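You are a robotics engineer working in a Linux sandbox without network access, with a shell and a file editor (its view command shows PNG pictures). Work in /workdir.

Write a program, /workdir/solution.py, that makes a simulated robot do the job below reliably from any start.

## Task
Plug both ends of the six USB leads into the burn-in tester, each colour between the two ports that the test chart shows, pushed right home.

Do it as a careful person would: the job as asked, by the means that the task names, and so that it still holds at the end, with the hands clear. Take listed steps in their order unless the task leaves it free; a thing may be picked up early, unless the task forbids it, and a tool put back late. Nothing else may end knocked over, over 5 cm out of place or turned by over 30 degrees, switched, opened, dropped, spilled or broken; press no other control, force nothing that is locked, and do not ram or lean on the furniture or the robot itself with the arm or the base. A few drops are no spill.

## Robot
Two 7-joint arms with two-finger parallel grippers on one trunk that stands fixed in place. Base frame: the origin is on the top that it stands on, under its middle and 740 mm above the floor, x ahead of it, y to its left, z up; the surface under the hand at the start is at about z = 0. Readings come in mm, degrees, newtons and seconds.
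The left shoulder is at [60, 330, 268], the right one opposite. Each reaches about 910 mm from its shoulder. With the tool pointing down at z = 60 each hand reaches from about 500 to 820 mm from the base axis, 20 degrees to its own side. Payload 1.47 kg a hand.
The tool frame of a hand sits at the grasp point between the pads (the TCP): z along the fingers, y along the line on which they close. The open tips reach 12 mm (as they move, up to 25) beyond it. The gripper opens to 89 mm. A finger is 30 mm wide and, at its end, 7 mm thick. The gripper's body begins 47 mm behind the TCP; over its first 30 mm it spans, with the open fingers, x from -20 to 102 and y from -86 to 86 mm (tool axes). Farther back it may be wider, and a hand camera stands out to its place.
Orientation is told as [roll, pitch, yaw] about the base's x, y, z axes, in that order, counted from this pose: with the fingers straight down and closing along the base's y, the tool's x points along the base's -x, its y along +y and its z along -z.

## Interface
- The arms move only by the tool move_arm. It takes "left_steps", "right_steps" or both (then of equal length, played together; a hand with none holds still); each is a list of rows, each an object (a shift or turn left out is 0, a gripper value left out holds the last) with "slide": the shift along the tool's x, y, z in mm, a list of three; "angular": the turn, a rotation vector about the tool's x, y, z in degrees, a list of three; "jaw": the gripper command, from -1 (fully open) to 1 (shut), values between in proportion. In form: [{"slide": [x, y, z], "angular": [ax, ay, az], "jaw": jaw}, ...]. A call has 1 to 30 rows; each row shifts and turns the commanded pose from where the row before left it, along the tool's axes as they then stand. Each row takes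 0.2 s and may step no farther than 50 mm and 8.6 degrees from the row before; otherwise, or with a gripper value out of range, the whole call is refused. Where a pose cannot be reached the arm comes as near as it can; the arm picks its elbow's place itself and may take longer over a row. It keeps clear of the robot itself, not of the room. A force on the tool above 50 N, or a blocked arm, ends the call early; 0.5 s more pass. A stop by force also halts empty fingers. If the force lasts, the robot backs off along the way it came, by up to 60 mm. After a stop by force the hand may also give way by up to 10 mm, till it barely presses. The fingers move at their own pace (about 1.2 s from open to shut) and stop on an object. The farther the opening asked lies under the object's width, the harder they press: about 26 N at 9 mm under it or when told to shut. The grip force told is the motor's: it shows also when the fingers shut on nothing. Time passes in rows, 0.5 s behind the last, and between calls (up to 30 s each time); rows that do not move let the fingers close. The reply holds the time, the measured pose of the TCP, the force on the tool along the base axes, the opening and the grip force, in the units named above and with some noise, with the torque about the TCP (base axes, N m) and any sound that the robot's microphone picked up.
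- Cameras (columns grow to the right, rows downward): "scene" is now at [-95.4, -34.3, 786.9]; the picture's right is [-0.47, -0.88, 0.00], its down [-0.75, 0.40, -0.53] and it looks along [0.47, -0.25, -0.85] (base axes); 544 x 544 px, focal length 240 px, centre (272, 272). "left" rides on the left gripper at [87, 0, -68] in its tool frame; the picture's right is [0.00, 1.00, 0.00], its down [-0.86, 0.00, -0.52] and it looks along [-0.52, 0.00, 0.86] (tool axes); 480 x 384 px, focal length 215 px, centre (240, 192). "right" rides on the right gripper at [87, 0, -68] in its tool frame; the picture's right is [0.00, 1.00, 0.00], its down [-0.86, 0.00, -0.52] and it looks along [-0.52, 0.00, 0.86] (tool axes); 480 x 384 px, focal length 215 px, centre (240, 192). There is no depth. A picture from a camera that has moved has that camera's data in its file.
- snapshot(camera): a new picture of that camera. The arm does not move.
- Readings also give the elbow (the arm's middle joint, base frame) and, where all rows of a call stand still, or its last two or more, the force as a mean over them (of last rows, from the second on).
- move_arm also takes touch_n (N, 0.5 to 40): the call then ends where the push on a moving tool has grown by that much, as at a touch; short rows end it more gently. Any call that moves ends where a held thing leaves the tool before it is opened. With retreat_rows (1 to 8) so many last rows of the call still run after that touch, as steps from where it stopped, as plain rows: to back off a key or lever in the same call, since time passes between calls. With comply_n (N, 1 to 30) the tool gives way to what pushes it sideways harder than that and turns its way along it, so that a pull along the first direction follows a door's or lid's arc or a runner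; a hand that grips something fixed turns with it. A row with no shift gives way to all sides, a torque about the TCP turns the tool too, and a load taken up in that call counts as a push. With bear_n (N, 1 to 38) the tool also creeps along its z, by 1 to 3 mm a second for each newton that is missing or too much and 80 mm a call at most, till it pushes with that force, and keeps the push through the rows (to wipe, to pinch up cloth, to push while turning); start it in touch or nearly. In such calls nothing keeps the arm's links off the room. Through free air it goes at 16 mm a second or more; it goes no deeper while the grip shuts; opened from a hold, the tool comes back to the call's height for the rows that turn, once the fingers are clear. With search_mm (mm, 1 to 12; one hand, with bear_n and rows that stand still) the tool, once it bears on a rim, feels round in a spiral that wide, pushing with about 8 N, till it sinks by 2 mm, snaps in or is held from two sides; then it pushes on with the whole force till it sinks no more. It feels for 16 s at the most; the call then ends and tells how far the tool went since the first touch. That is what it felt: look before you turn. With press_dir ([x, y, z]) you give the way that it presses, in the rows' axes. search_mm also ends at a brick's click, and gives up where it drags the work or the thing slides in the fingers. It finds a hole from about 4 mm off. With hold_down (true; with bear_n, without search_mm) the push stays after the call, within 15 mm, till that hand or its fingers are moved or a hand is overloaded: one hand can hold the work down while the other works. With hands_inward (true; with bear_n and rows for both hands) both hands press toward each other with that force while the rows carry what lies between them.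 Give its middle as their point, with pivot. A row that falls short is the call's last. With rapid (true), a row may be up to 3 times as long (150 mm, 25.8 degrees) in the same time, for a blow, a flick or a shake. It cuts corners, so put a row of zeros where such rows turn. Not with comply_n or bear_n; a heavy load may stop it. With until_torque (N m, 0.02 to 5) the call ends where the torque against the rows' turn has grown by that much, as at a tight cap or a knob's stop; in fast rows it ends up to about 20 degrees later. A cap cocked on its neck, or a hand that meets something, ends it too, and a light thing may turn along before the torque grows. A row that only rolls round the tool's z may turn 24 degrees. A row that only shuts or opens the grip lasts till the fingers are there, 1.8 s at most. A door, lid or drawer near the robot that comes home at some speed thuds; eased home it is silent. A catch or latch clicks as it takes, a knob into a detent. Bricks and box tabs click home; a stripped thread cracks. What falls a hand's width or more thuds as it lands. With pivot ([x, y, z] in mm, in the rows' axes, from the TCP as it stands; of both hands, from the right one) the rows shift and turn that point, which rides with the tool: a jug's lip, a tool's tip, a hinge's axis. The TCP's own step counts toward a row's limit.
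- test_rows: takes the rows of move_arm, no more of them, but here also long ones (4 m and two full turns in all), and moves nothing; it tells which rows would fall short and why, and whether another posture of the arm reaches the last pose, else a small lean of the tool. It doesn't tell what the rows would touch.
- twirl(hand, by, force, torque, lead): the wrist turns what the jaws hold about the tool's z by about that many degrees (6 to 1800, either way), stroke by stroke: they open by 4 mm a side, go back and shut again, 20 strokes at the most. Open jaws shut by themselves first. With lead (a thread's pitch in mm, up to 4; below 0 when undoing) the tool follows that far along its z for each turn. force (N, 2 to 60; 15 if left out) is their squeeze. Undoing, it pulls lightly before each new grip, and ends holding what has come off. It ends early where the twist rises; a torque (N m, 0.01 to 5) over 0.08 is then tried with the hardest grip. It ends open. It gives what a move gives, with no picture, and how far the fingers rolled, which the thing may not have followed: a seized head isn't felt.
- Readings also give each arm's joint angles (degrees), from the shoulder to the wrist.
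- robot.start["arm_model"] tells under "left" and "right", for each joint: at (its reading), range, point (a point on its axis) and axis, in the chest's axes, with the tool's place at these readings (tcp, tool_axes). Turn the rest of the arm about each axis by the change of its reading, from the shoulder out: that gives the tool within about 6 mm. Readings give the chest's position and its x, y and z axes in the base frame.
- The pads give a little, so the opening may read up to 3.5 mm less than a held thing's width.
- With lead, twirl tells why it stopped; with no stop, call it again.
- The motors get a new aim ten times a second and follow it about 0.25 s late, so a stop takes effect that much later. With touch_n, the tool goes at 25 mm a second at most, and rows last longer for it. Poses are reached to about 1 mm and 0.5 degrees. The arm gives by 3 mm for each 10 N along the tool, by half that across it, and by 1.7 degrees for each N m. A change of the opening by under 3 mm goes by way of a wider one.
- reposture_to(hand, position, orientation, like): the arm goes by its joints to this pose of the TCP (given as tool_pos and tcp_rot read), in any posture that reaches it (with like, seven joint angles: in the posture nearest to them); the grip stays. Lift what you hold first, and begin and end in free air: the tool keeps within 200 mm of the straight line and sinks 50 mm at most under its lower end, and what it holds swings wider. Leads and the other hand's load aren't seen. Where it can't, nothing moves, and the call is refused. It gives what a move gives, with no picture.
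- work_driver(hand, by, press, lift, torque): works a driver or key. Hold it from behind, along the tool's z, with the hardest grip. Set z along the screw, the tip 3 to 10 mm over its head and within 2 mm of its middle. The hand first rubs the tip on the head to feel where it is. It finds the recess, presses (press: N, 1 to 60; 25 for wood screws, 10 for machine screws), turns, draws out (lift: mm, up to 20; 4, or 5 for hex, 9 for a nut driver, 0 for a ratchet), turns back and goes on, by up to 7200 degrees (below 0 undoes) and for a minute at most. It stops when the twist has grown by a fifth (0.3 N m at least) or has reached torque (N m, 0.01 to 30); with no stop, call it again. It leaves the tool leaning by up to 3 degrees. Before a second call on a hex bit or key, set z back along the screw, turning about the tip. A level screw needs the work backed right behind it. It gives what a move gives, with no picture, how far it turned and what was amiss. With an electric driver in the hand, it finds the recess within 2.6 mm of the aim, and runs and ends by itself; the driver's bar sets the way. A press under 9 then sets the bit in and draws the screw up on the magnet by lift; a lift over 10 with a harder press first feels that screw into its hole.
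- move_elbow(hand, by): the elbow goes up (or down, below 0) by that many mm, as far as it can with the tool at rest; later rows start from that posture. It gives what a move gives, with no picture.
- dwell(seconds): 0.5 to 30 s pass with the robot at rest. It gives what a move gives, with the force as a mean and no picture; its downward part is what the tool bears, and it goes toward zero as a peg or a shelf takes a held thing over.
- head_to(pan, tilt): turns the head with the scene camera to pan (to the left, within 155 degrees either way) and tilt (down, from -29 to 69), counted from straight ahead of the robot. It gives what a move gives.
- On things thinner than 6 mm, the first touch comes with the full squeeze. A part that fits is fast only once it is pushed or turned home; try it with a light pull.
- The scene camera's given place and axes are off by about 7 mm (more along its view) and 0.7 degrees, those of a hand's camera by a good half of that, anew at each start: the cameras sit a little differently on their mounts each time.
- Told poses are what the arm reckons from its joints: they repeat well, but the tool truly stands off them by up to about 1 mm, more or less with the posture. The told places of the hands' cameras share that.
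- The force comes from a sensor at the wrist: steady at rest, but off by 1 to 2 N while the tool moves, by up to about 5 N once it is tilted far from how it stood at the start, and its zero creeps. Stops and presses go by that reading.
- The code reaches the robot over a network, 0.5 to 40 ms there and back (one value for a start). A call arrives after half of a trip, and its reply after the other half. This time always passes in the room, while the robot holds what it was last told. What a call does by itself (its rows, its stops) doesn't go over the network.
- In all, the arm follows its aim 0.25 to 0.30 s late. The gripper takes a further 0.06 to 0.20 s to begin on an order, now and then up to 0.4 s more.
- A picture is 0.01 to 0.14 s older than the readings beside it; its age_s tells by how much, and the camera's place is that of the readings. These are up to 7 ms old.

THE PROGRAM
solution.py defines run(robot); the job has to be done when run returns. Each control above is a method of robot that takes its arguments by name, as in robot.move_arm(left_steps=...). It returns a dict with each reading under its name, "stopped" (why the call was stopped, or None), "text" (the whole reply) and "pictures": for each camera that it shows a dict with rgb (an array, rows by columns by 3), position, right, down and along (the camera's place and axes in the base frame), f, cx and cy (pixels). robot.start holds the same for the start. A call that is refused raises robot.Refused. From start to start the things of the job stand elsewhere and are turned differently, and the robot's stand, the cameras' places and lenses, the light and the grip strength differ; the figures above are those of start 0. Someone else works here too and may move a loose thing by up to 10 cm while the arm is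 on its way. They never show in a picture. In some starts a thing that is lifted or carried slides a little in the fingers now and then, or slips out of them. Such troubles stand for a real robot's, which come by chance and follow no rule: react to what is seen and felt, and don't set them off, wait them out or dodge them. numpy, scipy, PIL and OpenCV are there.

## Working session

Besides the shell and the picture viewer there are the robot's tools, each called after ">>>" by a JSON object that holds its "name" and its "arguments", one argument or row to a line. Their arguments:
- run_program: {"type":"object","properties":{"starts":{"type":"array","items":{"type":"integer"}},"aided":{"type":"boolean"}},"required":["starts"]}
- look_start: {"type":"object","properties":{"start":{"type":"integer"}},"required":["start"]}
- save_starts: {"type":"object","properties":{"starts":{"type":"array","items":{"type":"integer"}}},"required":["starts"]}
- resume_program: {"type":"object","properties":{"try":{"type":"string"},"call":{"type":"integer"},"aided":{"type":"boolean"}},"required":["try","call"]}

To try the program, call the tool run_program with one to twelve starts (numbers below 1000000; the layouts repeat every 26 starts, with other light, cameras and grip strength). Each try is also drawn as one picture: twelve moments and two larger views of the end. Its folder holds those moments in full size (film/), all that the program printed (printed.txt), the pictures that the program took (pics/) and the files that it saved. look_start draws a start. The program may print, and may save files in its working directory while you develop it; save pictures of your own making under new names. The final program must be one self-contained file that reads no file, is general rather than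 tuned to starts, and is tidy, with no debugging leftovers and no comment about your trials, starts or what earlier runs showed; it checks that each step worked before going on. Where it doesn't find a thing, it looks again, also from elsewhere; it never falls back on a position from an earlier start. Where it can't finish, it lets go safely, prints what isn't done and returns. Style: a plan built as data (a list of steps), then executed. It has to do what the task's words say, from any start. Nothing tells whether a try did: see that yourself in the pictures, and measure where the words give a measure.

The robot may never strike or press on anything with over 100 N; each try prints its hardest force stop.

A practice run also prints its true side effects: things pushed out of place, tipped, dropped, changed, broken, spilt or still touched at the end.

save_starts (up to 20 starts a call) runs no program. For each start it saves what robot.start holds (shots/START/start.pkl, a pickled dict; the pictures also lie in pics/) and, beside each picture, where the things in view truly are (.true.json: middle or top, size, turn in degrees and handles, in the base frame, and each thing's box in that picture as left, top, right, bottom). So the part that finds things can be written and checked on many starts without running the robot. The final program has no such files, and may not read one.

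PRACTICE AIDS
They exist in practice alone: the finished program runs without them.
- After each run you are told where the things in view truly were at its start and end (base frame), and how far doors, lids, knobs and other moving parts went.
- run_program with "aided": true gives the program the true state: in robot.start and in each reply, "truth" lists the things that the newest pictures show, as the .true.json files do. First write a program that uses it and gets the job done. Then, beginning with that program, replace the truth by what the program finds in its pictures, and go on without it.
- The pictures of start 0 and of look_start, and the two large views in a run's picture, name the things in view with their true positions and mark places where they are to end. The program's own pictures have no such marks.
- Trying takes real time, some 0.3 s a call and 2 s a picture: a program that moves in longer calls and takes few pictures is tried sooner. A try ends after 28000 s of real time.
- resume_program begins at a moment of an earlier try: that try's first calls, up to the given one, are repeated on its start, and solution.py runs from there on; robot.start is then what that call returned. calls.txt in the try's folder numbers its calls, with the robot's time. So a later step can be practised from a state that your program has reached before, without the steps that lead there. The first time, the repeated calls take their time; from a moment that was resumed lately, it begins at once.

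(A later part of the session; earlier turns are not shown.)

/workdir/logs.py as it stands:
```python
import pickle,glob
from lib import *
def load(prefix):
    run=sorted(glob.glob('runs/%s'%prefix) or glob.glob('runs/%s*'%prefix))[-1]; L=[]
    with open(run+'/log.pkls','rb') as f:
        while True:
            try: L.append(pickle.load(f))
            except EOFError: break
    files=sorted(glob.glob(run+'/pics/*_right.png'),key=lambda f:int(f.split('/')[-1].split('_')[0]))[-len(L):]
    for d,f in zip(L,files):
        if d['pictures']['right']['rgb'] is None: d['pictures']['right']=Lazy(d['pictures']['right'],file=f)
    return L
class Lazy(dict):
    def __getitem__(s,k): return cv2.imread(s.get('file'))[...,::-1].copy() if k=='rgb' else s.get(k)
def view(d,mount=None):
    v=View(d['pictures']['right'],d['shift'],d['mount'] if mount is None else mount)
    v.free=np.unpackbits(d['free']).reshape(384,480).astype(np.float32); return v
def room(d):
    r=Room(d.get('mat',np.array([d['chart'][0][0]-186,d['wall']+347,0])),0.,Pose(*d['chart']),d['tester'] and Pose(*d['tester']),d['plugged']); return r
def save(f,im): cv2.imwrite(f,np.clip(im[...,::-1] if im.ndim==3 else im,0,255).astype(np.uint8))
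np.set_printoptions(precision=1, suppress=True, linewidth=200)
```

```bash
cd /workdir && cat src/p4_tester.py src/p5_room.py src/p6a_leads.py
```

```text
# ---------------------------------------------------------------- seeing the tester, the chart and the bench

# The strokes of the tester's labels, about each label's middle.
GLYPHS = {
    "1": ([(-4.5, 4.8), (0.3, 7.3), (0.3, -7)], [(-4.2, -7.1), (4.8, -7.1)]),
    "2": ([(-4.2, 4.7), (-2.7, 7), (0, 7.6), (3, 6.8), (4, 4.2), (2.7, 1.2), (-3, -3.5), (-4.7, -7), (4.7, -7)],),
    "3": ([(-4.2, 5), (-2.5, 7.2), (0, 7.6), (3, 6.8), (3.8, 4.2), (2.5, 1.5), (-0.8, 0.4), (2.8, -0.7), (4.2, -3.5),
           (3, -6.5), (0, -7.3), (-3, -6.6), (-4.5, -4.3)],),
    "4": ([(2.5, -7), (2.5, 7.3), (1.6, 7.3), (-5.3, -3.5), (5.5, -3.5)],),
    "5": ([(4, 7.4), (-3.6, 7.4), (-4.1, 0.8), (0.5, 1.8), (3.5, 0.5), (4.5, -2.5), (3.3, -6.2), (0, -7.3), (-3, -6.6), (-4.3, -4.6)],),
    "6": ([(3.8, 5.5), (2.5, 7.2), (0, 7.6), (-3, 6), (-4.3, 1), (-4, -4), (-2.3, -6.7), (0, -7.3), (3, -6.2), (4.2, -2.8),
           (3.2, 0.5), (0.3, 1.6), (-3.8, -0.8)],),
    "A": ([(-5.8, -7), (-0.1, 7.3), (1.2, 7.3), (6.8, -7)], [(-3.5, -2.7), (4.5, -2.7)]),
    "B": ([(-5.2, 0.3), (3, 0.3), (5.3, 2), (5.7, 4.5), (4.5, 6.7), (2, 7.5), (-5.2, 7.5), (-5.2, -7.1), (3, -7.1), (5.7, -6),
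           (6.6, -3.4), (5.6, -0.8), (3, 0.3)],),
    "C": ([(6.3, 4.8), (4.2, 7), (0.7, 7.7), (-3, 6.7), (-5.5, 3.8), (-6.2, 0), (-5.5, -3.6), (-3, -6.4), (0.7, -7.3),
           (4.3, -6.5), (6.6, -4)],),
    "D": ([(-5.5, 7.4), (-5.5, -7.1), (0.5, -7.1), (3.8, -6), (5.9, -3.3), (6.5, 0.2), (5.9, 3.6), (3.8, 6.3), (0.5, 7.4), (-5.5, 7.4)],),
    "E": ([(5.5, 7.4), (-5, 7.4), (-5, -7.1), (6, -7.1)], [(-5, 0.3), (4.8, 0.3)]),
    "F": ([(5.2, 7.4), (-4.5, 7.4), (-4.5, -7)], [(-4.5, -0.6), (4.9, -0.6)]),
}
LABEL_ROW = 45.0


def face_grid(scale, margin=0.0):
    """Points of the tester's top, `scale` to the mm."""
    half = TESTER_SIZE[:2] / 2 + margin
    return grid(np.arange(-half[0], half[0] + 1e-6, 1 / scale), np.arange(-half[1], half[1] + 1e-6, 1 / scale))


def draw_face(scale, blur):
    """The ink on the tester's top, on `face_grid(scale)`."""
    fine = 8
    ink = np.zeros((int(TESTER_SIZE[1]) * fine + 1, int(TESTER_SIZE[0]) * fine + 1), np.uint8)

    def pixels(points):
        return np.round((np.array(points) + TESTER_SIZE[:2] / 2) * fine).astype(np.int32)

    for kind in (WIDE, SLIM):
        half = np.array(kind.shell[1:]) / 2 + 0.6
        for u, label in zip(PORT_COLUMNS, kind.labels):
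            strokes = [pixels(np.array(stroke) + (u, np.sign(kind.row) * LABEL_ROW)) for stroke in GLYPHS[label]]
            cv2.polylines(ink, strokes, False, 255, int(3.1 * fine))
            cv2.rectangle(ink, pixels((u, kind.row) - half).tolist(), pixels((u, kind.row) + half).tolist(), 255, -1)
    every = int(round(fine / scale))
    return np.ascontiguousarray(cv2.GaussianBlur(ink.astype(np.float32) / 255, (0, 0), blur * fine)[::every, ::every])


COARSE_FACE, FINE_FACE = draw_face(0.5, 2.0), draw_face(2, 0.6)


def inkiness(rgb, size):
    """0 on a plain ground and toward 1 on dark marks narrower than `size` pixels."""
    light = rgb.max(2)
    ground = cv2.morphologyEx(cv2.blur(light, (3, 3)), cv2.MORPH_CLOSE, np.ones((size, size), np.uint8))
    return np.clip(1 - (light + 8) / (ground + 8), 0, 1)


def peak(scores):
    """The best score and its column and row, to a fraction of a pixel."""
    _, best, _, (c, r) = cv2.minMaxLoc(scores)
    place = np.array([c, r], float)
    if 0 < c < scores.shape[1] - 1 and 0 < r < scores.shape[0] - 1:
        for axis, (a, b) in enumerate(((scores[r, c - 1], scores[r, c + 1]), (scores[r - 1, c], scores[r + 1, c]))):
            place[axis] += 0.5 * (b - a) / max(2 * best - a - b, 1e-6)
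    return best, place


def search_tester(view, centre, reach, headings):
    """The tester's rough pose within reach of a place, and how well it matches (0 to 1)."""
    span = np.arange(-reach - 130, reach + 130.1, 2.0)
    points = grid(span + centre[0], span + centre[1], TESTER_SIZE[2])
    ink = cv2.GaussianBlur(inkiness(view.sample(points), 7) * cv2.erode(view.sample(points, view.free), np.ones((5, 5))), (0, 0), 0.8)
    middle, found = (len(span) - 1) / 2, []
    for angle in headings:
        turned = cv2.warpAffine(ink, cv2.getRotationMatrix2D((middle, middle), float(angle), 1), ink.shape)
        turned[::7, ::7] += 0.05    # keeps blank stretches from matching by chance
        score, place = peak(cv2.matchTemplate(turned, COARSE_FACE, cv2.TM_CCOEFF_NORMED))
        offset = turn(Z, angle) @ np.r_[(place - middle) * 2 + TESTER_SIZE[:2] / 2, 0]
        found.append((Pose(offset + (centre[0], centre[1], TESTER_SIZE[2]), turn(Z, angle)), score))
    return max(found, key=lambda pair: pair[1])


def match_marks(view, tester, reach):
    """Labels and ports found within reach of where they should be: their places on the tester and their pixels."""
    scale, margin = 2, 12
    points = tester.out(face_grid(scale, margin))
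    ink, shown = inkiness(view.sample(points), 19), view.shows(points)
    places, pixels = [], []
    for u in PORT_COLUMNS:
        for v, half_u, half_v in ((LABEL_ROW, 11, 11), (-LABEL_ROW, 11, 11), (WIDE.row, 10, 6), (SLIM.row, 9, 5)):
            c, r = int((u - half_u + 120) * scale), int((v - half_v + 60) * scale)
            w, h, spare = 2 * half_u * scale + 1, 2 * half_v * scale + 1, reach * scale
            c1, r1 = c + margin * scale, r + margin * scale
            if not shown[r1:r1 + h, c1:c1 + w].all():
                continue
            window = ink[r1 - spare:r1 + h + spare, c1 - spare:c1 + w + spare]
            score, place = peak(cv2.matchTemplate(window, FINE_FACE[r:r + h, c:c + w], cv2.TM_CCOEFF_NORMED))
            if score > (0.78 if half_v > 10 else 0.88) and np.abs(place - spare).max() < spare and window.max() > 0.3:
                places.append((u, v, 0.0))
                pixels.append(view.project(tester.out(np.r_[(u, v) + (place - spare) / scale, 0])))
    return np.reshape(places, (-1, 3)), np.reshape(pixels, (-1, 2))


def fit_tester(views, tester, mount=None):
    """Refines the tester's pose on its marks, and the camera's mount with it if one is given.

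    Gives the pose, the mount and the number of marks that agree.
    """
    free_mount, agree = mount is not None, 0
    for reach in (8, 3):
        marks = [match_marks(view, tester, reach) for view in views]
        if sum(len(places) for places, _ in marks) < 4:
            return tester, mount, 0

        def misses(x):
            pose = tester.nudged(x[:6])
            if free_mount:
                for view in views:
                    view.pose = view.told.nudged(x[6:])
            return np.concatenate([view.project(pose.out(places)) - pixels for view, (places, pixels) in zip(views, marks)])

        def residuals(x):
            pose = tester.nudged(x[:6])
            upright = np.r_[(pose.p[2] - TESTER_SIZE[2] - 0.3) / 0.8, pose.R[:2, 2] / 0.006]
            return np.r_[misses(x).ravel() / 0.3, upright, x[6:] / np.repeat([4.0, 0.5], 3)[:len(x) - 6]]

        x = least_squares(residuals, np.r_[np.zeros(6), mount if free_mount else []], loss="soft_l1", f_scale=1.5).x
        agree = int((norm(misses(x)) < 1.2).sum())
        tester, mount = tester.nudged(x[:6]), x[6:] if free_mount else None
    return tester, mount, agree


def find_mat(views):
    """The middle of the grey work mat, from the edges that it and the green mat make with the wooden bench."""
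    step, (depth, width) = 3.0, MAT_SIZE / 2
    xs, ys = np.arange(-150, 900, step), np.arange(-1100, 900, step)
    x, y, _ = np.moveaxis(grid(np.arange(-210, 210.1, step), np.arange(-600, 600.1, step)), -1, 0)
    wood = (y > -width - 54) & ~((np.abs(x) < depth) & ((np.abs(y) < width) | (y > width + 22)))
    pattern, scores = np.gradient(cv2.GaussianBlur(wood.astype(np.float32), (0, 0), 1.5)), 0
    for view in views:
        rgb = view.sample(grid(xs, ys)) + 10
        shown = cv2.erode(view.sample(grid(xs, ys), view.free), np.ones((7, 7)))
        warmth = cv2.GaussianBlur(np.log(rgb[..., 0] / rgb[..., 2]), (0, 0), 1)
        for slope, wanted in zip(np.gradient(warmth), pattern):
            scores = scores + cv2.matchTemplate(np.clip(slope, -0.15, 0.15) * shown, wanted, cv2.TM_CCORR)
    score, (column, row) = peak(scores)
    return np.array([xs[0] + 210 + column * step, ys[0] + 600 + row * step, 0.0]), score


CHART_COLUMNS = (np.arange(6) - 2.5) * 61.0
CHART_ROWS = {WIDE: (244.0, 221.5), SLIM: (134.0, 155.0)}    # heights of a row's labels and of its coloured blocks


def chart_pose(foot, angle=0.0):
    return Pose(foot, turn(Z, angle - 90) @ turn(X, 90 - CHART_LEAN))


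def find_chart(view, near):
    """The chart's pose, from its two rows of labels, and how well they match (0 to 1)."""
    ink = np.zeros((640, 1440), np.uint8)
    for kind, (height, _) in CHART_ROWS.items():
        for u, label in zip(CHART_COLUMNS, kind.labels):
            strokes = [np.int32((np.array(stroke) * 1.22 + (u + 180, height - 106)) * 4) for stroke in GLYPHS[label]]
            cv2.polylines(ink, strokes, False, 255, 15)
    ink = cv2.GaussianBlur(ink.astype(np.float32), (0, 0), 6)[::8, ::8]
    rows = np.flatnonzero(ink.max(1) > 20)
    points, found = grid(np.arange(-300, 300, 2.0), 106 + 2.0 * rows), []
    for back in np.arange(-60, 61, 2.0):
        for angle in np.arange(-8, 8.1, 1.0):
            pose = chart_pose(near + back * X, angle)
            light = view.sample(pose.out(points)).max(2) + 10
            score, (column, _) = peak(cv2.matchTemplate(-light / cv2.blur(light, (31, 1)), ink[rows], cv2.TM_CCOEFF_NORMED))
            found.append((pose.shifted(pose.R[:, 0] * (2 * column - 120)), score))
    return max(found, key=lambda pair: pair[1])


def read_chart(view, chart):
    """For each colour and kind of plug the column of its port, or None if the picture leaves a doubt."""
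    inks = np.log([(1.5, 0.38, 0.36), (1.6, 1.3, 0.45), (0.38, 0.9, 0.48), (0.38, 0.62, 1.1), (1.6, 1.5, 1.45), (0.33, 0.32, 0.32)])
    ports = {}
    for kind, (label_height, height) in CHART_ROWS.items():
        patch = grid(np.arange(-5, 5.1), np.arange(-1.5, 1.6))
        blocks = [chart.out(patch + (u, height, 0)) for u in CHART_COLUMNS]
        grounds = [chart.out(patch + (u + 24, label_height, 0)) for u in CHART_COLUMNS]
        if not all(view.shows(points).all() for points in blocks + grounds):
            return None
        seen = np.log([view.sample(a).mean((0, 1)) / view.sample(b).mean((0, 1)) + 0.05 for a, b in zip(blocks, grounds)])
        unlike = norm(inks[:, None] - seen)
        columns = linear_sum_assignment(unlike)[1]
        if (unlike.argmin(0)[columns] != np.arange(6)).any():
            return None
        ports.update({(colour, kind): int(column) for colour, column in zip(COLOURS, columns)})
    return ports


# ---------------------------------------------------------------- seeing the leads

def ramp(x, low, high):
    return np.clip((x - low) / (high - low), 0, 1)


def camera_tint(views, mat):
    """The colour cast of a camera, from the grey mat."""
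    points = mat + grid(np.arange(-160, 161, 8.0), np.arange(-270, 271, 8.0))
    rgb = np.concatenate([view.sample(points)[view.shows(points)] for view in views]) + 1
    return np.median(rgb / rgb[:, 1:2], axis=0).astype(np.float32)


def bench_pixels(view, room):
    """1 where a picture shows the bench's top, 0 where the hand, the tester, the chart or the wall is before it."""
    rays = view.ray(grid(np.arange(view.rgb.shape[1]), np.arange(view.rgb.shape[0]))[..., :2]).astype(np.float32)
    hidden = (rays[..., 2] > -0.1) | (view.pose.p[1] - rays[..., 1] * view.pose.p[2] / np.minimum(rays[..., 2], -0.1) < room.wall_y + 8)
    for pose, low, high in ((room.tester, (-121.5, -61.5, -50), (121.5, 61.5, 1)), (room.chart, (-213, -4, -3), (213, 310, 1))):
        origin, local = pose.into(view.pose.p), rays @ pose.R + 1e-9
        a, b = (low - origin) / local, (high - origin) / local
        hidden |= np.maximum(np.minimum(a, b).max(2), 0) < np.maximum(a, b).min(2)
    return view.free * ~hidden


def likeness(view, colour, tint, size):
    """How much each pixel looks like a lead of that colour, 0 to 1; `size` pixels is about a plug's length."""
    rgb = cv2.GaussianBlur(view.rgb, (0, 0), 0.6)
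    rgb = rgb / (1 + (tint - 1) * ramp(rgb.min(2, keepdims=True), 250, 215))
    r, g, b = np.moveaxis(rgb / (rgb.max(2, keepdims=True) + 8), -1, 0)
    if colour == "red":
        like = ramp(r - g - 0.7 * np.abs(g - b), 0.14, 0.42)
    elif colour == "yellow":
        like = ramp(np.minimum(g - b - 1.3 * (r - g), 2 * (r - g) + 0.3), 0.04, 0.26) * ramp(r - b, 0.15, 0.35)
    elif colour == "green":
        like = ramp(g - np.maximum(r, b) - 0.4 * np.maximum(b - r, 0), 0.06, 0.24)
    elif colour == "blue":
        like = ramp(b - np.maximum(r, g), 0.03, 0.3)
    else:
        light, square = rgb[..., 1] + 4, np.ones((int(size), int(size)))
        wipe, stricter = (cv2.MORPH_OPEN, np.maximum) if colour == "white" else (cv2.MORPH_CLOSE, np.minimum)
        filled = light[tuple(ndimage.distance_transform_edt(view.bench == 0, None, False, True))]
        usual = cv2.medianBlur(np.minimum(filled, 255).astype(np.uint8), 2 * int(size) + 1) + 0.5
        ground = np.where(view.bench > 0, stricter(usual, cv2.morphologyEx(filled, wipe, square)), cv2.morphologyEx(light, wipe, square))
        tinted = np.maximum.reduce([r - b, 2 * (b - r), 2 * (g - r), 1.5 * (r - g)])
        like = ramp(tinted, 0.45, 0.22) * ramp(light / ground, *((1.08, 1.4) if colour == "white" else (0.9, 0.62)))
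    return (like * view.free).astype(np.float32)


@dataclass
class Lead:
    """A loose lead as it lies: its cable from the slim to the wide plug, and the plugs' rough poses by kind."""
    colour: str
    path: np.ndarray
    plugs: dict
    shown: np.ndarray    # how well the colour shows along the path


def plug_pattern(kind, angle, step):
    """Weights that answer to a plug lying flat with that heading, and not to a mere cable or patch."""
    x, y, _ = np.moveaxis(grid(*[np.arange(-36, 36.1, step)] * 2) @ turn(Z, angle), -1, 0)
    length, width, _ = np.array(kind.body) / 2
    body = np.maximum(np.abs(x) - length, np.abs(y) - width)
    tail = np.maximum(np.abs(x + length + 9) - 9, np.abs(y) - 2.5)
    inside = ramp(body, 1, -1) + ramp(tail, 1, -1) * ramp(body, -1, 1)
    around = ramp(np.minimum(body, tail - 1), 1, 3) * ramp(np.minimum(body, tail), 9, 7) * (np.abs(y) > 4)
    return (inside / inside.sum() - around / around.sum()).astype(np.float32)


def find_lead(colour, like, seen, points):
    """The lead in a map of its colour's likeness over bench points, or None. It may run on where nothing is seen."""
    step, (rows, columns) = points[0, 1, 0] - points[0, 0, 0], like.shape
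    angles = np.arange(0, 360, 15)
    answers = {kind: np.stack([cv2.filter2D(like, -1, plug_pattern(kind, a, step)).ravel() for a in angles]) for kind in (SLIM, WIDE)}
    best = {kind: answer.max(0) for kind, answer in answers.items()}
    plug = np.maximum(best[SLIM], best[WIDE])
    cost = np.where(seen, 1.1 - np.minimum(2 * like, 0.8 + 0.2 * like), 0.4).ravel()
    index, hops = np.arange(like.size).reshape(like.shape)[2:-2, 2:-2].ravel(), []
    for down, right in ((0, 1), (1, 0), (1, 1), (1, -1), (1, 2), (1, -2), (2, 1), (2, -1)):
        other = index + down * columns + right
        hops.append((np.hypot(down, right) * step * (cost[index] + cost[other]) / 2, index, other))
    weights, first, second = map(np.concatenate, zip(*hops))
    graph, flat = sparse.csr_matrix((weights, (first, second)), (like.size, like.size)), points.reshape(-1, 3)
    peaks = np.flatnonzero((plug == ndimage.maximum_filter(plug.reshape(rows, columns), 15).ravel()) & (plug > 0.25))
    found = []
    for start in peaks[np.argsort(-plug[peaks])][:4]:
        spent, before = dijkstra(graph, False, start, True, limit=160)
        before = np.where(before < 0, np.arange(like.size), before)
        length, back = norm(flat - flat[before]), before
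        for _ in range(9):
            length, back = length + length[back], back[back]
        merit = plug[start] + np.where(seen.ravel(), plug, 0.1) - spent / 130 - np.maximum(np.abs(length - 272) - 12, 0) / 60
        trail = [int(np.argmax(merit))]
        while trail[-1] != start:
            trail.append(before[trail[-1]])
        found.append((merit.max(), trail))
    if not found or max(found)[0] < 0:
        return None
    trail = max(found)[1]
    if best[WIDE][trail[0]] - 0.7 * best[SLIM][trail[0]] > best[WIDE][trail[-1]] - 0.7 * best[SLIM][trail[-1]]:
        trail.reverse()
    path = ndimage.gaussian_filter1d(flat[trail], 2, axis=0, mode="nearest")
    plugs = {kind: Pose(flat[trail[end]], turn(Z, heading(path[end] - path[inner]))) for kind, end, inner in ((SLIM, 0, 9), (WIDE, -1, -10))}
    return Lead(colour, path, plugs, like.ravel()[trail])


def find_leads(views, colours, tint, room):
    """The loose leads of some colours, from pictures of the whole bench."""
    points = grid(np.arange(-30, room.mat[0] + 340, 2.0), np.arange(room.wall_y, room.mat[1] + 397, 2.0), 4.0)
    weights = [(view.sample(points, view.bench) > 0.99) * (300 / norm(points - view.pose.p)) ** 6 for view in views]
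    total, leads = sum(weights), {}
    for colour in colours:
        like = sum(weight * view.sample(points, likeness(view, colour, tint, 22)) for view, weight in zip(views, weights))
        lead = find_lead(colour, (like / (total + 1e-3)).astype(np.float32), total > 0.01, points)
        if lead is not None:
            leads[colour] = lead
    return leads
```

```bash
cd /workdir && cat src/p6b_plugs.py src/p7_survey.py; cat mock.py t_mock.py
```

```text
# ---------------------------------------------------------------- seeing a plug
# A plug's pose has its origin where the shell leaves the body, x toward the tip and y across the width.

def box_edges(size, middle, skip_rear=False):
    """Points along a box's edges, with the normals of the two faces that meet there."""
    rows, half = [], np.array(size) / 2
    for along, (a, b) in zip((X, Y, Z), ((Y, Z), (X, Z), (X, Y))):
        count = max(1, round(size @ along / 3))
        for first, second in ((s * a, t * b) for s in (-1, 1) for t in (-1, 1)):
            if not (skip_rear and first[0] < 0):
                rows += [(middle * X + half * (first + second + k * along), first, second) for k in (np.arange(count) * 2 + 1) / count - 1]
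    return np.float32(rows).transpose(1, 0, 2)


class PlugShape:
    def __init__(self, kind):
        length = kind.body[0]
        body, shell = box_edges(np.array(kind.body) - 2, -length / 2), box_edges(kind.shell, kind.shell[0] / 2, True)
        self.kind, self.on_body = kind, np.r_[np.ones(body.shape[1]), np.zeros(shell.shape[1])].astype(np.float32)
        self.points, self.first, self.second = np.concatenate([body, shell], 1)
        self.tail = np.float32([(-length - d, 0, 0) for d in (2.5, 5, 7.5, 10)])
        self.radii = np.float32(np.r_[self.on_body, np.repeat([3.0, 2.8, 2.6, 2.4], 2)])    # of the edges and the tail
        self.girth = len(self.points) / 2 + 8
        self.core = np.float32([(-length * a, kind.body[1] * b, 0) for a in (0.15, 0.38, 0.62, 0.85) for b in (-0.3, 0, 0.3)])


SHAPES = {kind: PlugShape(kind) for kind in (WIDE, SLIM)}


class Evidence:
    """A picture prepared for judging poses of a plug of one colour."""

    def __init__(self, view, like):
        self.view, self.like = view, like
        image = np.dstack([np.log(view.rgb + 12), like]).astype(np.float32)
        self.images = {reach: cv2.GaussianBlur(image, (0, 0), 0.6 * reach) for reach in (3.0, 1.7, 1.0)}

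    def score(self, shape, places, axes, reach):
        """For each pose, how well its edges and its colour agree with the picture, about 0 to 1."""
        view = self.view
        axes, places = (view.pose.R.T @ axes).astype(np.float32), view.pose.into(places).astype(np.float32)
        eye = -np.einsum("ni,nij->nj", places, axes)

        def project(points):
            local = axes @ points.T + places[..., None]
            return (local[:, 0] + 1j * local[:, 1]) * (np.float32(view.f) / local[:, 2]) + np.complex64(complex(*view.centre))

        def read(image, pixels):
            return cv2.remap(image, np.ascontiguousarray(pixels, np.complex64).view(np.float32).reshape(*pixels.shape, 2), None, cv2.INTER_LINEAR)

        a, b = ((eye @ n.T - (shape.points * n).sum(1)) / norm(eye)[:, None] for n in (shape.first, shape.second))
        pixels, tail = project(shape.points), project(shape.tail)
        run = project(shape.points + np.cross(shape.first, shape.second)) - pixels
        scale, across = np.float32(view.f) / places[:, 2:], 1j * np.exp(1j * np.angle(tail[:, :1] - tail[:, -1:]))
        sides = np.tile(np.hstack([across, -across]), len(shape.tail))
        outline, length, on_body = (np.hstack([part, np.ones(sides.shape, np.float32)])
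                                    for part in (a * b < 0, np.minimum(np.abs(run) / scale, 1), shape.on_body + 0 * a))
        crease = np.hstack([ramp(np.minimum(a, b), 0.12, 0.35), np.zeros(sides.shape, np.float32)])
        outward = np.hstack([1j * np.sign(a) * run / (np.abs(run) + 1e-6), sides])
        pixels = np.hstack([pixels, tail.repeat(2, 1)]) + outward * outline * scale * shape.radii
        step = read(self.images[reach], pixels - reach * outward) - read(self.images[reach], pixels + reach * outward)
        contrast = np.sqrt(np.einsum("nki,nki->nk", step[..., :3], step[..., :3]))
        edge = contrast / (contrast + 0.35)
        agreement = outline * (edge - 0.3 + on_body * (0.5 * step[..., 3] - 0.1)) + 0.5 * crease * (edge - 0.25)
        core = project(shape.core)
        filled = 0.4 + (np.sqrt(read(self.like, core)) - 0.4) * read(view.free, core)
        return ((0.15 * outline + (agreement - 0.15 * outline) * read(view.free, pixels)) * length).sum(1) / shape.girth + 0.25 * filled.mean(1)


def plug_places(evidence, points, count):
    """Those of a block of points (planes, rows, columns) that the pictures show inside a plug-sized spot."""
    answers, flat = [], points.reshape(-1, *points.shape[2:])
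    for item in evidence:
        scale = item.view.f / norm(points.mean((0, 1, 2)) - item.view.pose.p)
        spot = cv2.GaussianBlur(item.like, (0, 0), 4.5 * scale) - 0.6 * cv2.GaussianBlur(item.like, (0, 0), 14 * scale)
        answers.append(np.where(item.view.shows(flat), item.view.sample(flat, spot), 0.15).reshape(points.shape[:3]))
    answer = 0.3 * np.min(answers, 0) + 0.7 * np.mean(answers, 0)
    peaks = (answer == ndimage.maximum_filter(answer, 7)) & (answer > max(0.16, 0.6 * answer.max()))
    return points[peaks][np.argsort(-answer[peaks])][:count]


def lowest_point(kind, places, axes):
    """The height of the lowest corner for poses of a plug."""
    rise = axes[..., 2, :]
    return places[..., 2] + np.minimum(-rise[..., 0] * kind.body[0] - np.abs(rise) @ kind.body, rise[..., 0] * kind.shell[0] - np.abs(rise) @ kind.shell) / 2


def climb(merit, kind, places, axes, stages, freedom=np.ones(6)):
    """Improves poses by ever finer random trials; a stage is (poses kept, rounds, mm, pixels). Gives the best and its merit."""
    random, middle, trials = np.random.default_rng(0), kind.body[0] * 0.4, 48
    centres, merits = places - axes[..., 0] * middle, merit(places, axes, stages[0][3])
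    shares = np.log(9.5 / np.arange(1, 10))
    for keep, rounds, mm, reach in stages:
        chosen, merits = [], merits.copy()
        while len(chosen) < keep and merits.max() > -9:
            chosen.append(np.argmax(merits))
            merits[(np.abs(np.einsum("nij,ij->nj", axes, axes[chosen[-1]])).min(1) > np.cos(mm / 5)) & (axes[..., 0] @ axes[chosen[-1], :, 0] > 0)
                   & (norm(centres - centres[chosen[-1]]) < 2 * mm)] = -10
        centres, axes = centres[chosen], axes[chosen]
        spread = np.tile(np.diag(mm * freedom * (1, 1, 1, 0.1, 0.07, 0.07) + 1e-6) ** 2, (len(chosen), 1, 1))
        for _ in range(rounds):
            moves = random.normal(size=(len(chosen), trials, 6)) @ np.linalg.cholesky(spread).transpose(0, 2, 1)
            turned = (axes[:, None] @ Rotation.from_rotvec(moves[..., 3:].reshape(-1, 3)).as_matrix().reshape(-1, trials, 3, 3)).reshape(-1, 3, 3)
            shifted = (centres[:, None] + moves[..., :3] @ axes.transpose(0, 2, 1)).reshape(-1, 3)
            order = np.argsort(-merit(shifted + turned[..., 0] * middle, turned, reach).reshape(-1, trials))
            best = np.take_along_axis(moves, order[:, :len(shares), None], 1)
            move = shares @ best / shares.sum()
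            spread = 0.6 * spread + 0.4 * np.einsum("k,nki,nkj->nij", shares / shares.sum(), best, best)
            centres, axes = centres + np.einsum("nij,nj->ni", axes, move[:, :3]), axes @ Rotation.from_rotvec(move[:, 3:]).as_matrix()
        merits = merit(centres + axes[..., 0] * middle, axes, reach)
    i = np.argmax(merits)
    return Pose(centres[i] + axes[i, :, 0] * middle, axes[i]), float(merits[i])


def plug_turns(dips, rolls):
    return np.array([turn(Z, yaw) @ turn(Y, dip) @ turn(X, roll) for dip, every in dips for yaw in range(0, 360, every) for roll in rolls])


LYING = plug_turns(((-25, 30), (0, 15), (25, 20), (50, 30), (75, 60)), (-45, 0, 45, 90))
HANGING = plug_turns(((55, 30), (72, 60), (90, 360)), range(0, 180, 30))


def find_plug(evidence, kind, points, turns, flatness):
    """A plug among some points: its pose, z upward, and its merit. `flatness` is the bonus for lying flat."""
    def merit(places, axes, reach):
        low = lowest_point(kind, places, axes) + 1
        return np.mean([item.score(SHAPES[kind], places, axes, reach) for item in evidence], 0) - 0.03 * np.maximum(-low - 1, 0) \
            - 0.03 * ramp(low, 1, 5) - flatness * np.tanh(4 * norm(axes[:, :2, 2]))

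    spots = plug_places(evidence, points, 3)
    if not len(spots):
        return None, 0.0
    axes = np.tile(turns, (len(spots), 1, 1))
    places = spots.repeat(len(turns), 0) + axes[..., 0] * kind.body[0] / 2
    pose, best = climb(merit, kind, places, axes, ((24, 6, 2.5, 3.0), (12, 12, 1.4, 1.7), (6, 18, 0.8, 1.0)))
    return (pose if pose.R[2, 2] > 0 else pose @ Pose(R=turn(X, 180))), best


# ---------------------------------------------------------------- getting to know the workplace

class Bench:
    """The workplace as the right hand's camera finds it."""

    def __init__(self, robot):
        self.robot = robot
        self.mat, _ = find_mat([View(picture) for picture in robot.start["pictures"].values()])
        self.room = Room(self.mat, floor=60.0, chart=chart_pose(self.mat + 180 * X))
        self.arm = Arm(robot, self.room)
        self.left = LeftHand(self.arm)
        self.columns = None

    def photograph(self, choices):
        """Takes pictures from the first of some series of poses that the arm has room for."""
        for poses in choices:
            try:
                self.arm.go(poses[0], (poses, replace(self.room, shy=True)))
            except NoWay:
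                continue
            views = [self.arm.look()]
            for pose in poses[1:]:
                self.arm.move(pose, mm=48, settle=2)
                views.append(self.arm.look())
            return views
        raise NoWay("no room for the camera")

    def read_chart(self):
        for aside in (0, 60, -60):
            middle = self.room.chart.out((0, 170, 0))
            view, = self.photograph([sight(middle, 300, 0, slant, aside)] for slant in (35, 20, 5))
            chart, score = find_chart(view, self.mat + 190 * X)
            self.columns = read_chart(view, chart) if score > 0.3 else None
            if self.columns:
                self.room.chart = chart
                return
        raise Trouble("the chart cannot be read")

    def find_tester(self):
        self.arm.grip(0)
        self.arm.shift(max(0, 390 - self.arm.aim.p[2]) * Z)
        for place in (self.mat, self.mat + 120 * Y, self.mat - 120 * Y):
            view, = self.photograph([sight(place, 400, 0, slant)] for slant in (-10, -25))
            tester, score = search_tester(view, place, 170, range(-150, -29, 3))
            if score > 0.4:
                self.room.tester, self.room.floor = tester, 0.0
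                return
        raise Trouble("the tester is not to be seen")

    def calibrate(self):
        """Finds how the camera sits on the hand, from the tester's marks seen from several sides."""
        views = []
        for distance, facing, slant, aside in ((200, 0, -30, 0), (170, 0, 15, 0), (160, 50, -5, 40), (190, 90, -20, 0),
                                               (160, -50, -5, -40), (190, -90, -20, 0), (260, 0, -10, 0)):
            try:
                views += self.photograph([[sight(self.room.tester.p, distance, facing, slant, aside)]])
            except NoWay:
                continue
        tester = self.room.tester
        for _ in range(2):
            tester, self.arm.mount, agree = fit_tester(views, tester, self.arm.mount)
        if agree < 40:
            raise Trouble("the tester's marks are not clear")
        self.room.tester, self.tint = tester, camera_tint(views, self.mat)

    def evidence(self, view, colour):
        view.bench = bench_pixels(view, self.room)
        return Evidence(view, likeness(view, colour, self.tint, 40))

    def survey_leads(self, colours):
        views = []
        for offset in ((200, 170), (30, 170), (-150, 170), (-150, -170), (30, -170), (200, -170)):
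            try:
                views += self.photograph([sight(self.mat + (*offset, 0), 320, 0, slant, aside)] for slant in (0, -15, -30, -40) for aside in (0, -60))
            except NoWay:
                continue
        for view in views:
            view.bench = bench_pixels(view, self.room)
        return find_leads(views, colours, self.tint, self.room)

    def locate_plug(self, colour, kind, views, near, reach, heights, turns=LYING, flatness=0.0):
        span = np.arange(-reach, reach + 1, 2.0)
        points = np.stack([grid(span + near[0], span + near[1], z) for z in np.arange(*heights, 2.0)])
        return find_plug([self.evidence(view, colour) for view in views], kind, points, turns, flatness)

    def views_of(self, target, distance, slants, count, height=FREE_HEIGHT):
        """Pictures of a place from several directions, at these angles from the vertical."""
        arm, shy, outward = self.arm, replace(self.room, shy=True), heading(target - self.arm.model.base)
        choices, views, taken = [], [], []
        for slant, side in product(slants, range(0, 360, 30)):
            direction = turn(Z, outward + side) @ turn(Y, slant) @ Z
            if self.room.distance(target + np.outer(np.arange(20, distance, 10), direction)).min() < 5:
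                continue
            for far, facing, lean in product((1, 1.3), (0, -35, 35, -70, 70), (0, -15, 15, -30)):
                axes = hand_axes(outward + facing, lean)
                right, down, along = -direction @ axes @ CAMERA_AXES
                pose = Pose(target + far * distance * direction - axes @ CAMERA_PLACE, axes)
                if abs(right) < 0.7 * along and -0.6 * along < down < 0.4 * abs(right) - 0.12 * along and shy.takes_hand(pose, arm.opening):
                    choices.append((pose, direction, 40 * far + abs(facing) / 10))

        def merit(choice):
            pose, direction, cost = choice
            return min([50] + [60 * norm(direction - other) for other in taken]) - cost - np.dot(arm.aim.gap(pose), (0.02, 0.1))

        while choices and len(views) < count:
            choices.sort(key=merit, reverse=True)
            chosen = next((choice for choice in choices[:40] if arm.grade(([choice[0]], shy)) >= 3), None)
            try:
                if chosen:
                    arm.move(chosen[0], mm=48, settle=2)
                else:
                    chosen = choices[0]
                    arm.go(chosen[0], height=height, least=3)
            except NoWay:
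                choices = [choice for choice in choices if norm(choice[0].p - chosen[0].p) > 25]
                continue
            views.append(arm.look())
            taken.append(chosen[1])
            choices = [choice for choice in choices if norm(choice[1] - chosen[1]) > 0.25]
        if len(views) < 2:
            raise NoWay("no room for the camera")
        return views


"""Kinematic stand-in for the robot, to try the planning offline."""
import pickle,sys,time,glob,json
import numpy as np
class Refused(Exception): pass
class Mock:
    Refused=Refused
    def __init__(s,S,start):
        s.S=S; s.start=start; s.K={h:S.Kinematics(start,h) for h in('left','right')}; s.q={h:np.radians(start[h+'_joint angles']) for h in s.K}
        s.aim={h:S.read_pose(start,h) for h in s.K}; s.w={h:88.7 for h in s.K}; s.t=0; s.held=lambda h:0; s.rep=0; s.gap=99
    def reply(s,stopped=None,**k):
        d=dict(stopped=stopped,time_s=s.t,**k)
        for h in s.K:
            a=s.S.pose_arguments(s.K[h].pose(s.q[h])); d.update({h+'_tool_pos':np.round(a['position'],1).tolist(),h+'_tcp_rot':np.round(a['orientation'],2).tolist(),h+'_joint angles':np.degrees(s.q[h]).tolist(),h+'_width':s.w[h],h+'_wrist_force':[0,0,0]})
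        return d
    def check(s):
        (a,ra),(b,rb)=[s.K[h].balls(s.q[h][None],s.w[h]) for h in s.K]; D=s.S.cdist(a[0],b[0])-ra[:,None]-rb; D[-12:,-12:]=99
        if D.min()<min(s.gap,0): print('  ARMS TOUCH',round(D.min()),np.unravel_index(D.argmin(),D.shape),s.S.TAG[0])
        s.gap=min(s.gap,D.min())
    def move_arm(s,left_steps=(),right_steps=(),**o):
        S=s.S
        for i in range(max(len(left_steps),len(right_steps))):
            for h,rows in (('left',left_steps),('right',right_steps)):
                if not rows: continue
                r=rows[i]; assert len(rows)<=30 and np.linalg.norm(r.get('slide',0))<=50 and np.linalg.norm(r.get('angular',0))<=8.6
                s.aim[h]=s.aim[h].nudged(np.r_[r.get('slide',[0,0,0]),r.get('angular',[0,0,0])])
                s.q[h]=s.K[h].solve(s.q[h][None],s.aim[h],3)[0][0]
                if 'jaw' in r: s.w[h]=(1-r['jaw'])*44.5; s.w[h]=max(s.w[h],s.held(h)) if r['jaw']>.9 else s.w[h]
            s.t+=.2; s.check()
        s.t+=.5
        return s.reply(**({'heard':'snap'} if 'bear_n' in o else {}))
    def reposture_to(s,hand,position,orientation,like):
        s.aim[hand]=s.S.read_pose({'x_tool_pos':position,'x_tcp_rot':orientation},'x'); q0=s.q[hand]; q1=s.K[hand].solve(np.radians([like]),s.aim[hand],5)[0][0]
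        for k in np.linspace(0,1,8): s.q[hand]=q0+k*(q1-q0); s.check()
        s.t+=2.5; s.rep+=hand=='right'; return s.reply()
    def move_elbow(s,hand,by):
        K=s.K[hand]; print('  elbow',np.degrees(s.q[hand]).round(),K.swivel(s.q[hand][None]).round()); q=s.q[hand].copy(); q[0]=-np.radians(s.S.heading(s.aim[hand].p-K.base)); q[2]=q[4]=0; s.q[hand]=K.solve(q[None],s.aim[hand],9)[0][0]; return s.reply()
    def dwell(s,seconds): s.t+=seconds; return s.reply()
    def snapshot(s,camera):
        p0=s.start['pictures']['right']; M=s.K['right'].pose(s.q['right'])@s.S.read_pose(s.start,'right').inverse()
        return {'pictures':{'right':dict(p0,position=M.out(p0['position']),**{k:M.R@p0[k] for k in('right','down','along')})}}
import sys,os,io,contextlib,traceback,time,pickle
import solution as S, numpy as np, mock
from logs import load
def one(n):
    A=load('013_start%d'%n); T={t['name']:t for d in A for t in d['truth'] or []}; tester=S.Pose(*A[-1]['tester']); chart=S.Pose(*A[-1]['chart'])
    R=mock.Mock(S,pickle.load(open('shots/%d/start.pkl'%n,'rb')))
    def tp(c,k):
        g=T[f'{c} {k.name} plug']; return S.Pose(g['centre'],S.turn(S.Z,g['yaw']+(90 if k is S.WIDE else -90)))@S.Pose([(k.body[0]-k.shell[0])/2,0,0])
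    S.search_tester=lambda *a:(tester,1); S.fit_tester=lambda v,t,m=None:(tester,m,99); S.find_chart=lambda *a:(chart,1); S.camera_tint=lambda *a:np.ones(3)
    S.read_chart=lambda *a:{(c,k):k.labels.index(l) for k,ls in ((S.WIDE,'123456'),(S.SLIM,'CAEBFD')) for c,l in zip(S.COLOURS,ls)}
    S.find_leads=lambda *a:{c:S.Lead(c,None,{k:tp(c,k) for k in(S.WIDE,S.SLIM)},None) for c in S.COLOURS}; S.bench_pixels=lambda *a:0; S.Arm.look=S._look
    S.Bench.locate_plug=lambda b,c,k,*a,**kw:(tp(c,k) if k is S.SLIM else b.left.aim@S.Pose((-90,0,-212),S.turn(S.Y,90)),1)
    R.held=lambda h:7 if h=='left' else 16 if 'hang' in S.TAG[0] else 12.3 if ' ' in S.TAG[0] else 0
    S.INWARD=lambda b:int(os.environ.get("IN",1))
    if os.environ.get("WHY"): import why; why.hook(S)
    o=io.StringIO(); t=time.time(); os.chdir('/tmp')
    with contextlib.redirect_stdout(o):
        try: S.run(R)
        except Exception: print("CRASH",S.TAG[0],traceback.format_exc()[-int(os.environ.get("TB",60)):])
    os.chdir('/workdir')
    return 'START %d cpu %.0f t %.0f rep %d gap %.0f\n'%(n,time.time()-t,R.t,R.rep,R.gap)+o.getvalue()
from multiprocessing import Pool
for o in Pool(2).imap(one,map(int,sys.argv[1:])): print(o)
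```

```bash
cd /workdir && cat logs.py show.py trc.py layouts.py t_leads.py t_map.py mkstate.py; ls runs/021_start0 runs/021_start0/pics | head -50; cat shots/0/pics/000_scene.true.json | head -c 5000
```

```text
import pickle,glob
from lib import *
def load(prefix):
    run=sorted(glob.glob('runs/%s'%prefix) or glob.glob('runs/%s*'%prefix))[-1]; L=[]
    with open(run+'/log.pkls','rb') as f:
        while True:
            try: L.append(pickle.load(f))
            except EOFError: break
    files=sorted(glob.glob(run+'/pics/*_right.png'),key=lambda f:int(f.split('/')[-1].split('_')[0]))[-len(L):]
    for d,f in zip(L,files):
        if d['pictures']['right']['rgb'] is None: d['pictures']['right']=Lazy(d['pictures']['right'],file=f)
    return L
class Lazy(dict):
    def __getitem__(s,k): return cv2.imread(s.get('file'))[...,::-1].copy() if k=='rgb' else s.get(k)
def view(d,mount=None):
    v=View(d['pictures']['right'],d['shift'],d['mount'] if mount is None else mount)
    v.free=np.unpackbits(d['free']).reshape(384,480).astype(np.float32); return v
def room(d):
    r=Room(d.get('mat',np.array([d['chart'][0][0]-186,d['wall']+347,0])),0.,Pose(*d['chart']),d['tester'] and Pose(*d['tester']),d['plugged']); return r
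def save(f,im): cv2.imwrite(f,np.clip(im[...,::-1] if im.ndim==3 else im,0,255).astype(np.uint8))
np.set_printoptions(precision=1, suppress=True, linewidth=200)
import sys
from logs import *
L=load(sys.argv[1])
cols=int(sys.argv[2]);s=float(sys.argv[3]); idx=[]
for a in sys.argv[4:]:
    if ':' in a: i,j=a.split(':'); idx+=list(range(len(L)))[int(i or 0):int(j) if j else None]
    elif a.lstrip('-').isdigit(): idx.append(int(a)%len(L))
    else: idx+=[k for k,d in enumerate(L) if a in d['tag']]
ims=[]
for k in idx or range(len(L)):
    d=L[k];im=d['pictures']['right']['rgb'][...,::-1].copy()
    im=cv2.resize(im,(int(480*s),int(384*s)),interpolation=cv2.INTER_CUBIC if s>=1 else cv2.INTER_AREA)
    cv2.putText(im,f"{k} {d['tag']}",(3,14),0,.5,(255,0,255),1); ims.append(im)
while len(ims)%cols: ims.append(ims[0]*0)
cv2.imwrite('tmp/a.png',np.vstack([np.hstack(ims[i:i+cols]) for i in range(0,len(ims),cols)]))
import sys,re,glob
for l in open(sorted(glob.glob('runs/%s'%sys.argv[1]))[-1]+'/trace.txt'):
    l=re.sub(r"\.\d\b","",l) if len(sys.argv)<3 else l
    l=l.replace("'right_steps'","n").replace("'position': ","").replace("'orientation': ","").replace(", ",",").replace("move_arm","mv").replace("'","")
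    print(l.rstrip()[:230])
import numpy as np, cv2, sys
from truth import truth
COL={'red':(40,40,220),'yellow':(0,200,230),'green':(40,160,40),'blue':(220,90,30),'white':(255,255,255),'black':(0,0,0)}
def draw(s,k=0.42):
    T=truth(s); W,H=int(900*k),int(760*k)
    im=np.full((H,W,3),160,np.uint8)
    P=lambda x,y:(int((100-y)*k),int((720-x)*k))
    def box(t,c,sz=None):
        a=np.radians(t['yaw']); sx,sy=(sz or t['size'])[:2]
        pts=[P(t['centre'][0]+u*sx/2*np.cos(a)-v*sy/2*np.sin(a),t['centre'][1]+u*sx/2*np.sin(a)+v*sy/2*np.cos(a)) for u,v in((1,1),(1,-1),(-1,-1),(-1,1))]
        cv2.polylines(im,[np.array(pts)],True,c,1)
    for n,t in T.items():
        if 'plug' in n or 'lead' in n: continue
        if 'size' in t and 'yaw' in t and 'centre' in t: box(t,(120,0,120) if 'tester' in n else (80,80,80))
    for c,col in COL.items():
        w=T.get(c+' wide plug'); l=T.get(c+' slim plug')
        if w is None and l is None: continue
        a=np.radians((w or l)['yaw']+90); d=np.array([np.cos(a),np.sin(a)])*282
        pw=np.array(w['centre'][:2]) if w else np.array(l['centre'][:2])+d
        ps=np.array(l['centre'][:2]) if l else pw-d
        cv2.line(im,P(*pw),P(*ps),col,1,cv2.LINE_AA); cv2.circle(im,P(*pw),5,col,-1); cv2.circle(im,P(*ps),3,col,-1)
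    cv2.circle(im,P(60,-330),int(63*k),(60,60,60),2)
    cv2.putText(im,str(s),(3,16),0,.6,(0,0,0),2)
    cv2.rectangle(im,(0,0),(W-1,H-1),(0,0,0))
    return im
if __name__=='__main__':
    ims=[draw(s) for s in range(26) if s!=17]
    cv2.imwrite('tmp/b.png',np.vstack([np.hstack(ims[i:i+5]) for i in range(0,25,5)]))
from logs import *
import sys,time
COL={'red':(255,0,0),'yellow':(255,255,0),'green':(0,255,0),'blue':(0,128,255),'white':(255,255,255),'black':(255,0,255)}
def show(V,leads,mat,R):
    pts=grid(np.arange(mat[0]+340,mat[0]-340,-1.6),np.arange(mat[1]+380,mat[1]-380,-1.6),4).transpose(1,0,2)
    W=[(v.sample(pts,v.bench)>0.99)*(300/norm(pts-v.pose.p))**6 for v in V]
    im=(sum(w[...,None]*v.sample(pts) for v,w in zip(V,W))/(sum(W)[...,None]+1e-3)).astype(np.uint8).copy()
    P=lambda p:np.int32(np.c_[(mat[1]+380-p[:,1])/1.6,(mat[0]+340-p[:,0])/1.6])
    for c,l in leads.items():
        for q in P(l.path[::5]): cv2.circle(im,q.tolist(),1,COL[c])
        for k,p in l.plugs.items(): cv2.circle(im,P(p.p[None])[0].tolist(),13 if k is WIDE else 8,COL[c])
    return im
if __name__=='__main__':
  ims=[]
  for run in sorted(glob.glob('runs/'+sys.argv[1]+'*')):
    A=load(run[5:]); L=[d for d in A if d['tag'].startswith('over')][:6]; V=[view(d) for d in L]
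    if not L: continue
    T={t['name']:t for d in A for t in d['truth'] or []}; R=room(L[0]); t=time.time()
    for v in V: v.bench=bench_pixels(v,R)
    mat=np.array([R.chart.p[0]-188,R.wall_y+347,0]); tint=camera_tint(V,mat)
    leads=find_leads(V,COLOURS,tint,R); out=[]
    for c in COLOURS:
        for k in (WIDE,SLIM):
            g=T.get(f'{c} {k.name} plug')
            out.append('--' if c not in leads else '?' if not g else '%d/%d'%(norm(leads[c].plugs[k].p+toward(g['yaw']+(90 if k is WIDE else -90))*k.shell[0]/2-g['centre']),wrap(heading(leads[c].plugs[k].R[:,0])-g['yaw']-(90 if k is WIDE else -90))))
    print(run,round(time.time()-t,1),*out); ims.append(show(V,leads,mat,R))
  while len(ims)%4: ims.append(ims[0]*0)
  save('tmp/a.png',np.vstack([np.hstack([cv2.resize(i,(475,425)) for i in ims[i:i+4]]) for i in range(0,len(ims),4)]))
from logs import *
import sys,time
from multiprocessing import Pool
def job(s):
    A=load('013_start%d'%s); R=room(A[-1]); K=Kinematics(pickle.load(open('shots/%d/start.pkl'%s,'rb')),'right')
    mat=np.array([R.chart.p[0]-188,R.wall_y+347,0]); pts=grid(np.arange(mat[0]+200,20,-25),np.arange(mat[1]+350,mat[1]-351,-25),0).transpose(1,0,2); out=[]
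    t=time.time()
    def M(f,l,o): 
        ax=hand_axes(f,l); return (K.reaches([Pose(p+Z-ax@((15 if l<0 else -15 if l else 0),0,25.7),ax) for p in pts.reshape(-1,3)],R,o)>0).reshape(pts.shape[:2])
    a=M(0,0,22); b=M(180,0,22); c=M(0,-30,14)|M(180,30,14); d=M(90,0,22)|M(-90,0,22)
    rows=['%4d '%pts[i,0,0]+''.join('#' if a[i,j] else 'b' if b[i,j] else 'c' if c[i,j] else 'O' if norm(pts[i,j]-K.base)<65 else '.' for j in range(a.shape[1]))+'  '+''.join('s' if d[i,j] else '.' for j in range(a.shape[1])) for i in range(len(a))]
    return 'start %d %.0fs\n'%(s,time.time()-t)+'\n'.join(rows)
for o in Pool(2).imap(job,map(int,sys.argv[1:])): print(o)
import sys,re
from logs import *
L=load(sys.argv[1]); s=int(re.search(r'start(\d+)',sys.argv[1]).group(1))
st=pickle.load(open(f'shots/{s}/start.pkl','rb')); mat=find_mat([View(p) for p in st['pictures'].values()])[0]
st['pictures']={'right':{'position':st['pictures']['right']['position']}}; st.pop('text',0); st.pop('truth',0)
d={k:v for k,v in L[int(sys.argv[2]) if len(sys.argv)>2 else -1].items() if k in('wall','chart','tester','plugged','mount')}
open('state.py','w').write('STATE=%r\n'%pickle.dumps(dict(start=st,log=d,mat=mat,tint=camera_tint([view(d) for d in L[1:8]],mat))))
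runs/021_start0:
calls.txt
film
film.png
log.pkls
pics
printed.txt
solution.py
trace.txt

runs/021_start0/pics:
000_left.json
000_left.png
000_right.json
000_right.png
000_scene.json
000_scene.png
010_right.json
010_right.png
012_right.json
012_right.png
014_right.json
014_right.png
017_right.json
017_right.png
019_right.json
019_right.png
022_right.json
022_right.png
024_right.json
024_right.png
027_right.json
027_right.png
029_right.json
029_right.png
032_right.json
032_right.png
034_right.json
034_right.png
040_right.json
040_right.png
043_right.json
043_right.png
045_right.json
045_right.png
054_right.json
054_right.png
066_right.json
066_right.png
075_right.json
{"time_s": 0.0, "things": [{"name": "red usb lead", "centre": [333.0, -276.0, 2.0], "corners": [[215.0, -273.0, 4.0], [451.0, -279.0, 4.0], [451.0, -279.0, 4.0], [215.0, -273.0, 4.0]], "top_z": 4.0}, {"name": "red wide plug", "centre": [476.0, -279.0, 4.0], "size": [16.0, 8.0, 35.0], "yaw": -91.0, "tilt": 90, "foot_top_z": [0.0, 9.0], "box": [255, 241, 262, 250]}, {"name": "red slim plug", "centre": [194.0, -273.0, 4.0], "size": [12.0, 7.0, 29.0], "yaw": -91.0, "tilt": 90, "foot_top_z": [0.0, 7.0], "box": [287, 295, 294, 304]}, {"name": "yellow usb lead", "centre": [441.0, -594.0, 2.0], "corners": [[327.0, -627.0, 4.0], [327.0, -627.0, 4.0], [554.0, -561.0, 4.0], [554.0, -561.0, 4.0]], "top_z": 4.0}, {"name": "yellow wide plug", "centre": [577.0, -555.0, 4.0], "size": [16.0, 8.0, 35.0], "yaw": -74.0, "tilt": 90, "foot_top_z": [0.0, 9.0]}, {"name": "yellow slim plug", "centre": [307.0, -633.0, 4.0], "size": [12.0, 7.0, 29.0], "yaw": -74.0, "tilt": 90, "foot_top_z": [0.0, 7.0]}, {"name": "green usb lead", "centre": [303.0, -37.0, 2.0], "corners": [[196.0, 14.0, 4.0], [409.0, -89.0, 4.0], [409.0, -89.0, 4.0], [196.0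, 14.0, 4.0]], "top_z": 4.0, "box": [215, 276, 222, 336]}, {"name": "green wide plug", "centre": [431.0, -99.0, 4.0], "size": [16.0, 8.0, 35.0], "yaw": -116.0, "tilt": 90, "foot_top_z": [0.0, 9.0], "box": [219, 266, 224, 276]}, {"name": "green slim plug", "centre": [177.0, 23.0, 4.0], "size": [12.0, 7.0, 29.0], "yaw": -116.0, "tilt": 90, "foot_top_z": [0.0, 7.0], "box": [213, 336, 217, 348]}, {"name": "blue usb lead", "centre": [309.0, -528.0, 2.0], "corners": [[199.0, -568.0, 4.0], [199.0, -568.0, 4.0], [420.0, -487.0, 4.0], [420.0, -487.0, 4.0]], "top_z": 4.0}, {"name": "blue wide plug", "centre": [443.0, -478.0, 4.0], "size": [16.0, 8.0, 35.0], "yaw": -70.0, "tilt": 90, "foot_top_z": [0.0, 9.0]}, {"name": "white usb lead", "centre": [319.0, -139.0, 2.0], "corners": [[203.0, -121.0, 4.0], [436.0, -158.0, 4.0], [436.0, -158.0, 4.0], [203.0, -121.0, 4.0]], "top_z": 4.0, "box": [235, 265, 252, 316]}, {"name": "white wide plug", "centre": [460.0, -161.0, 4.0], "size": [16.0, 8.0, 35.0], "yaw": -99.0, "tilt": 90, "foot_top_z": [0.0, 9.0], "box": [231, 254, 236, 264]}, {"name": "white slim plug", "centre": [182.0, -117.0, 4.0], "size": [12.0, 7.0, 29.0], "yaw": -99.0, "tilt": 90, "foot_top_z": [0.0, 7.0], "box": [251, 316, 256, 327]}, {"name": "black usb lead", "centre": [308.0, -385.0, 2.0], "corners": [[197.0, -424.0, 4.0], [197.0, -424.0, 4.0], [420.0, -347.0, 4.0], [420.0, -347.0, 4.0]], "top_z": 4.0}, {"name": "black wide plug", "centre": [443.0, -339.0, 5.0], "size": [16.0, 8.0, 35.0], "yaw": -71.0, "tilt": 93, "foot_top_z": [0.0, 10.0]}]}
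```

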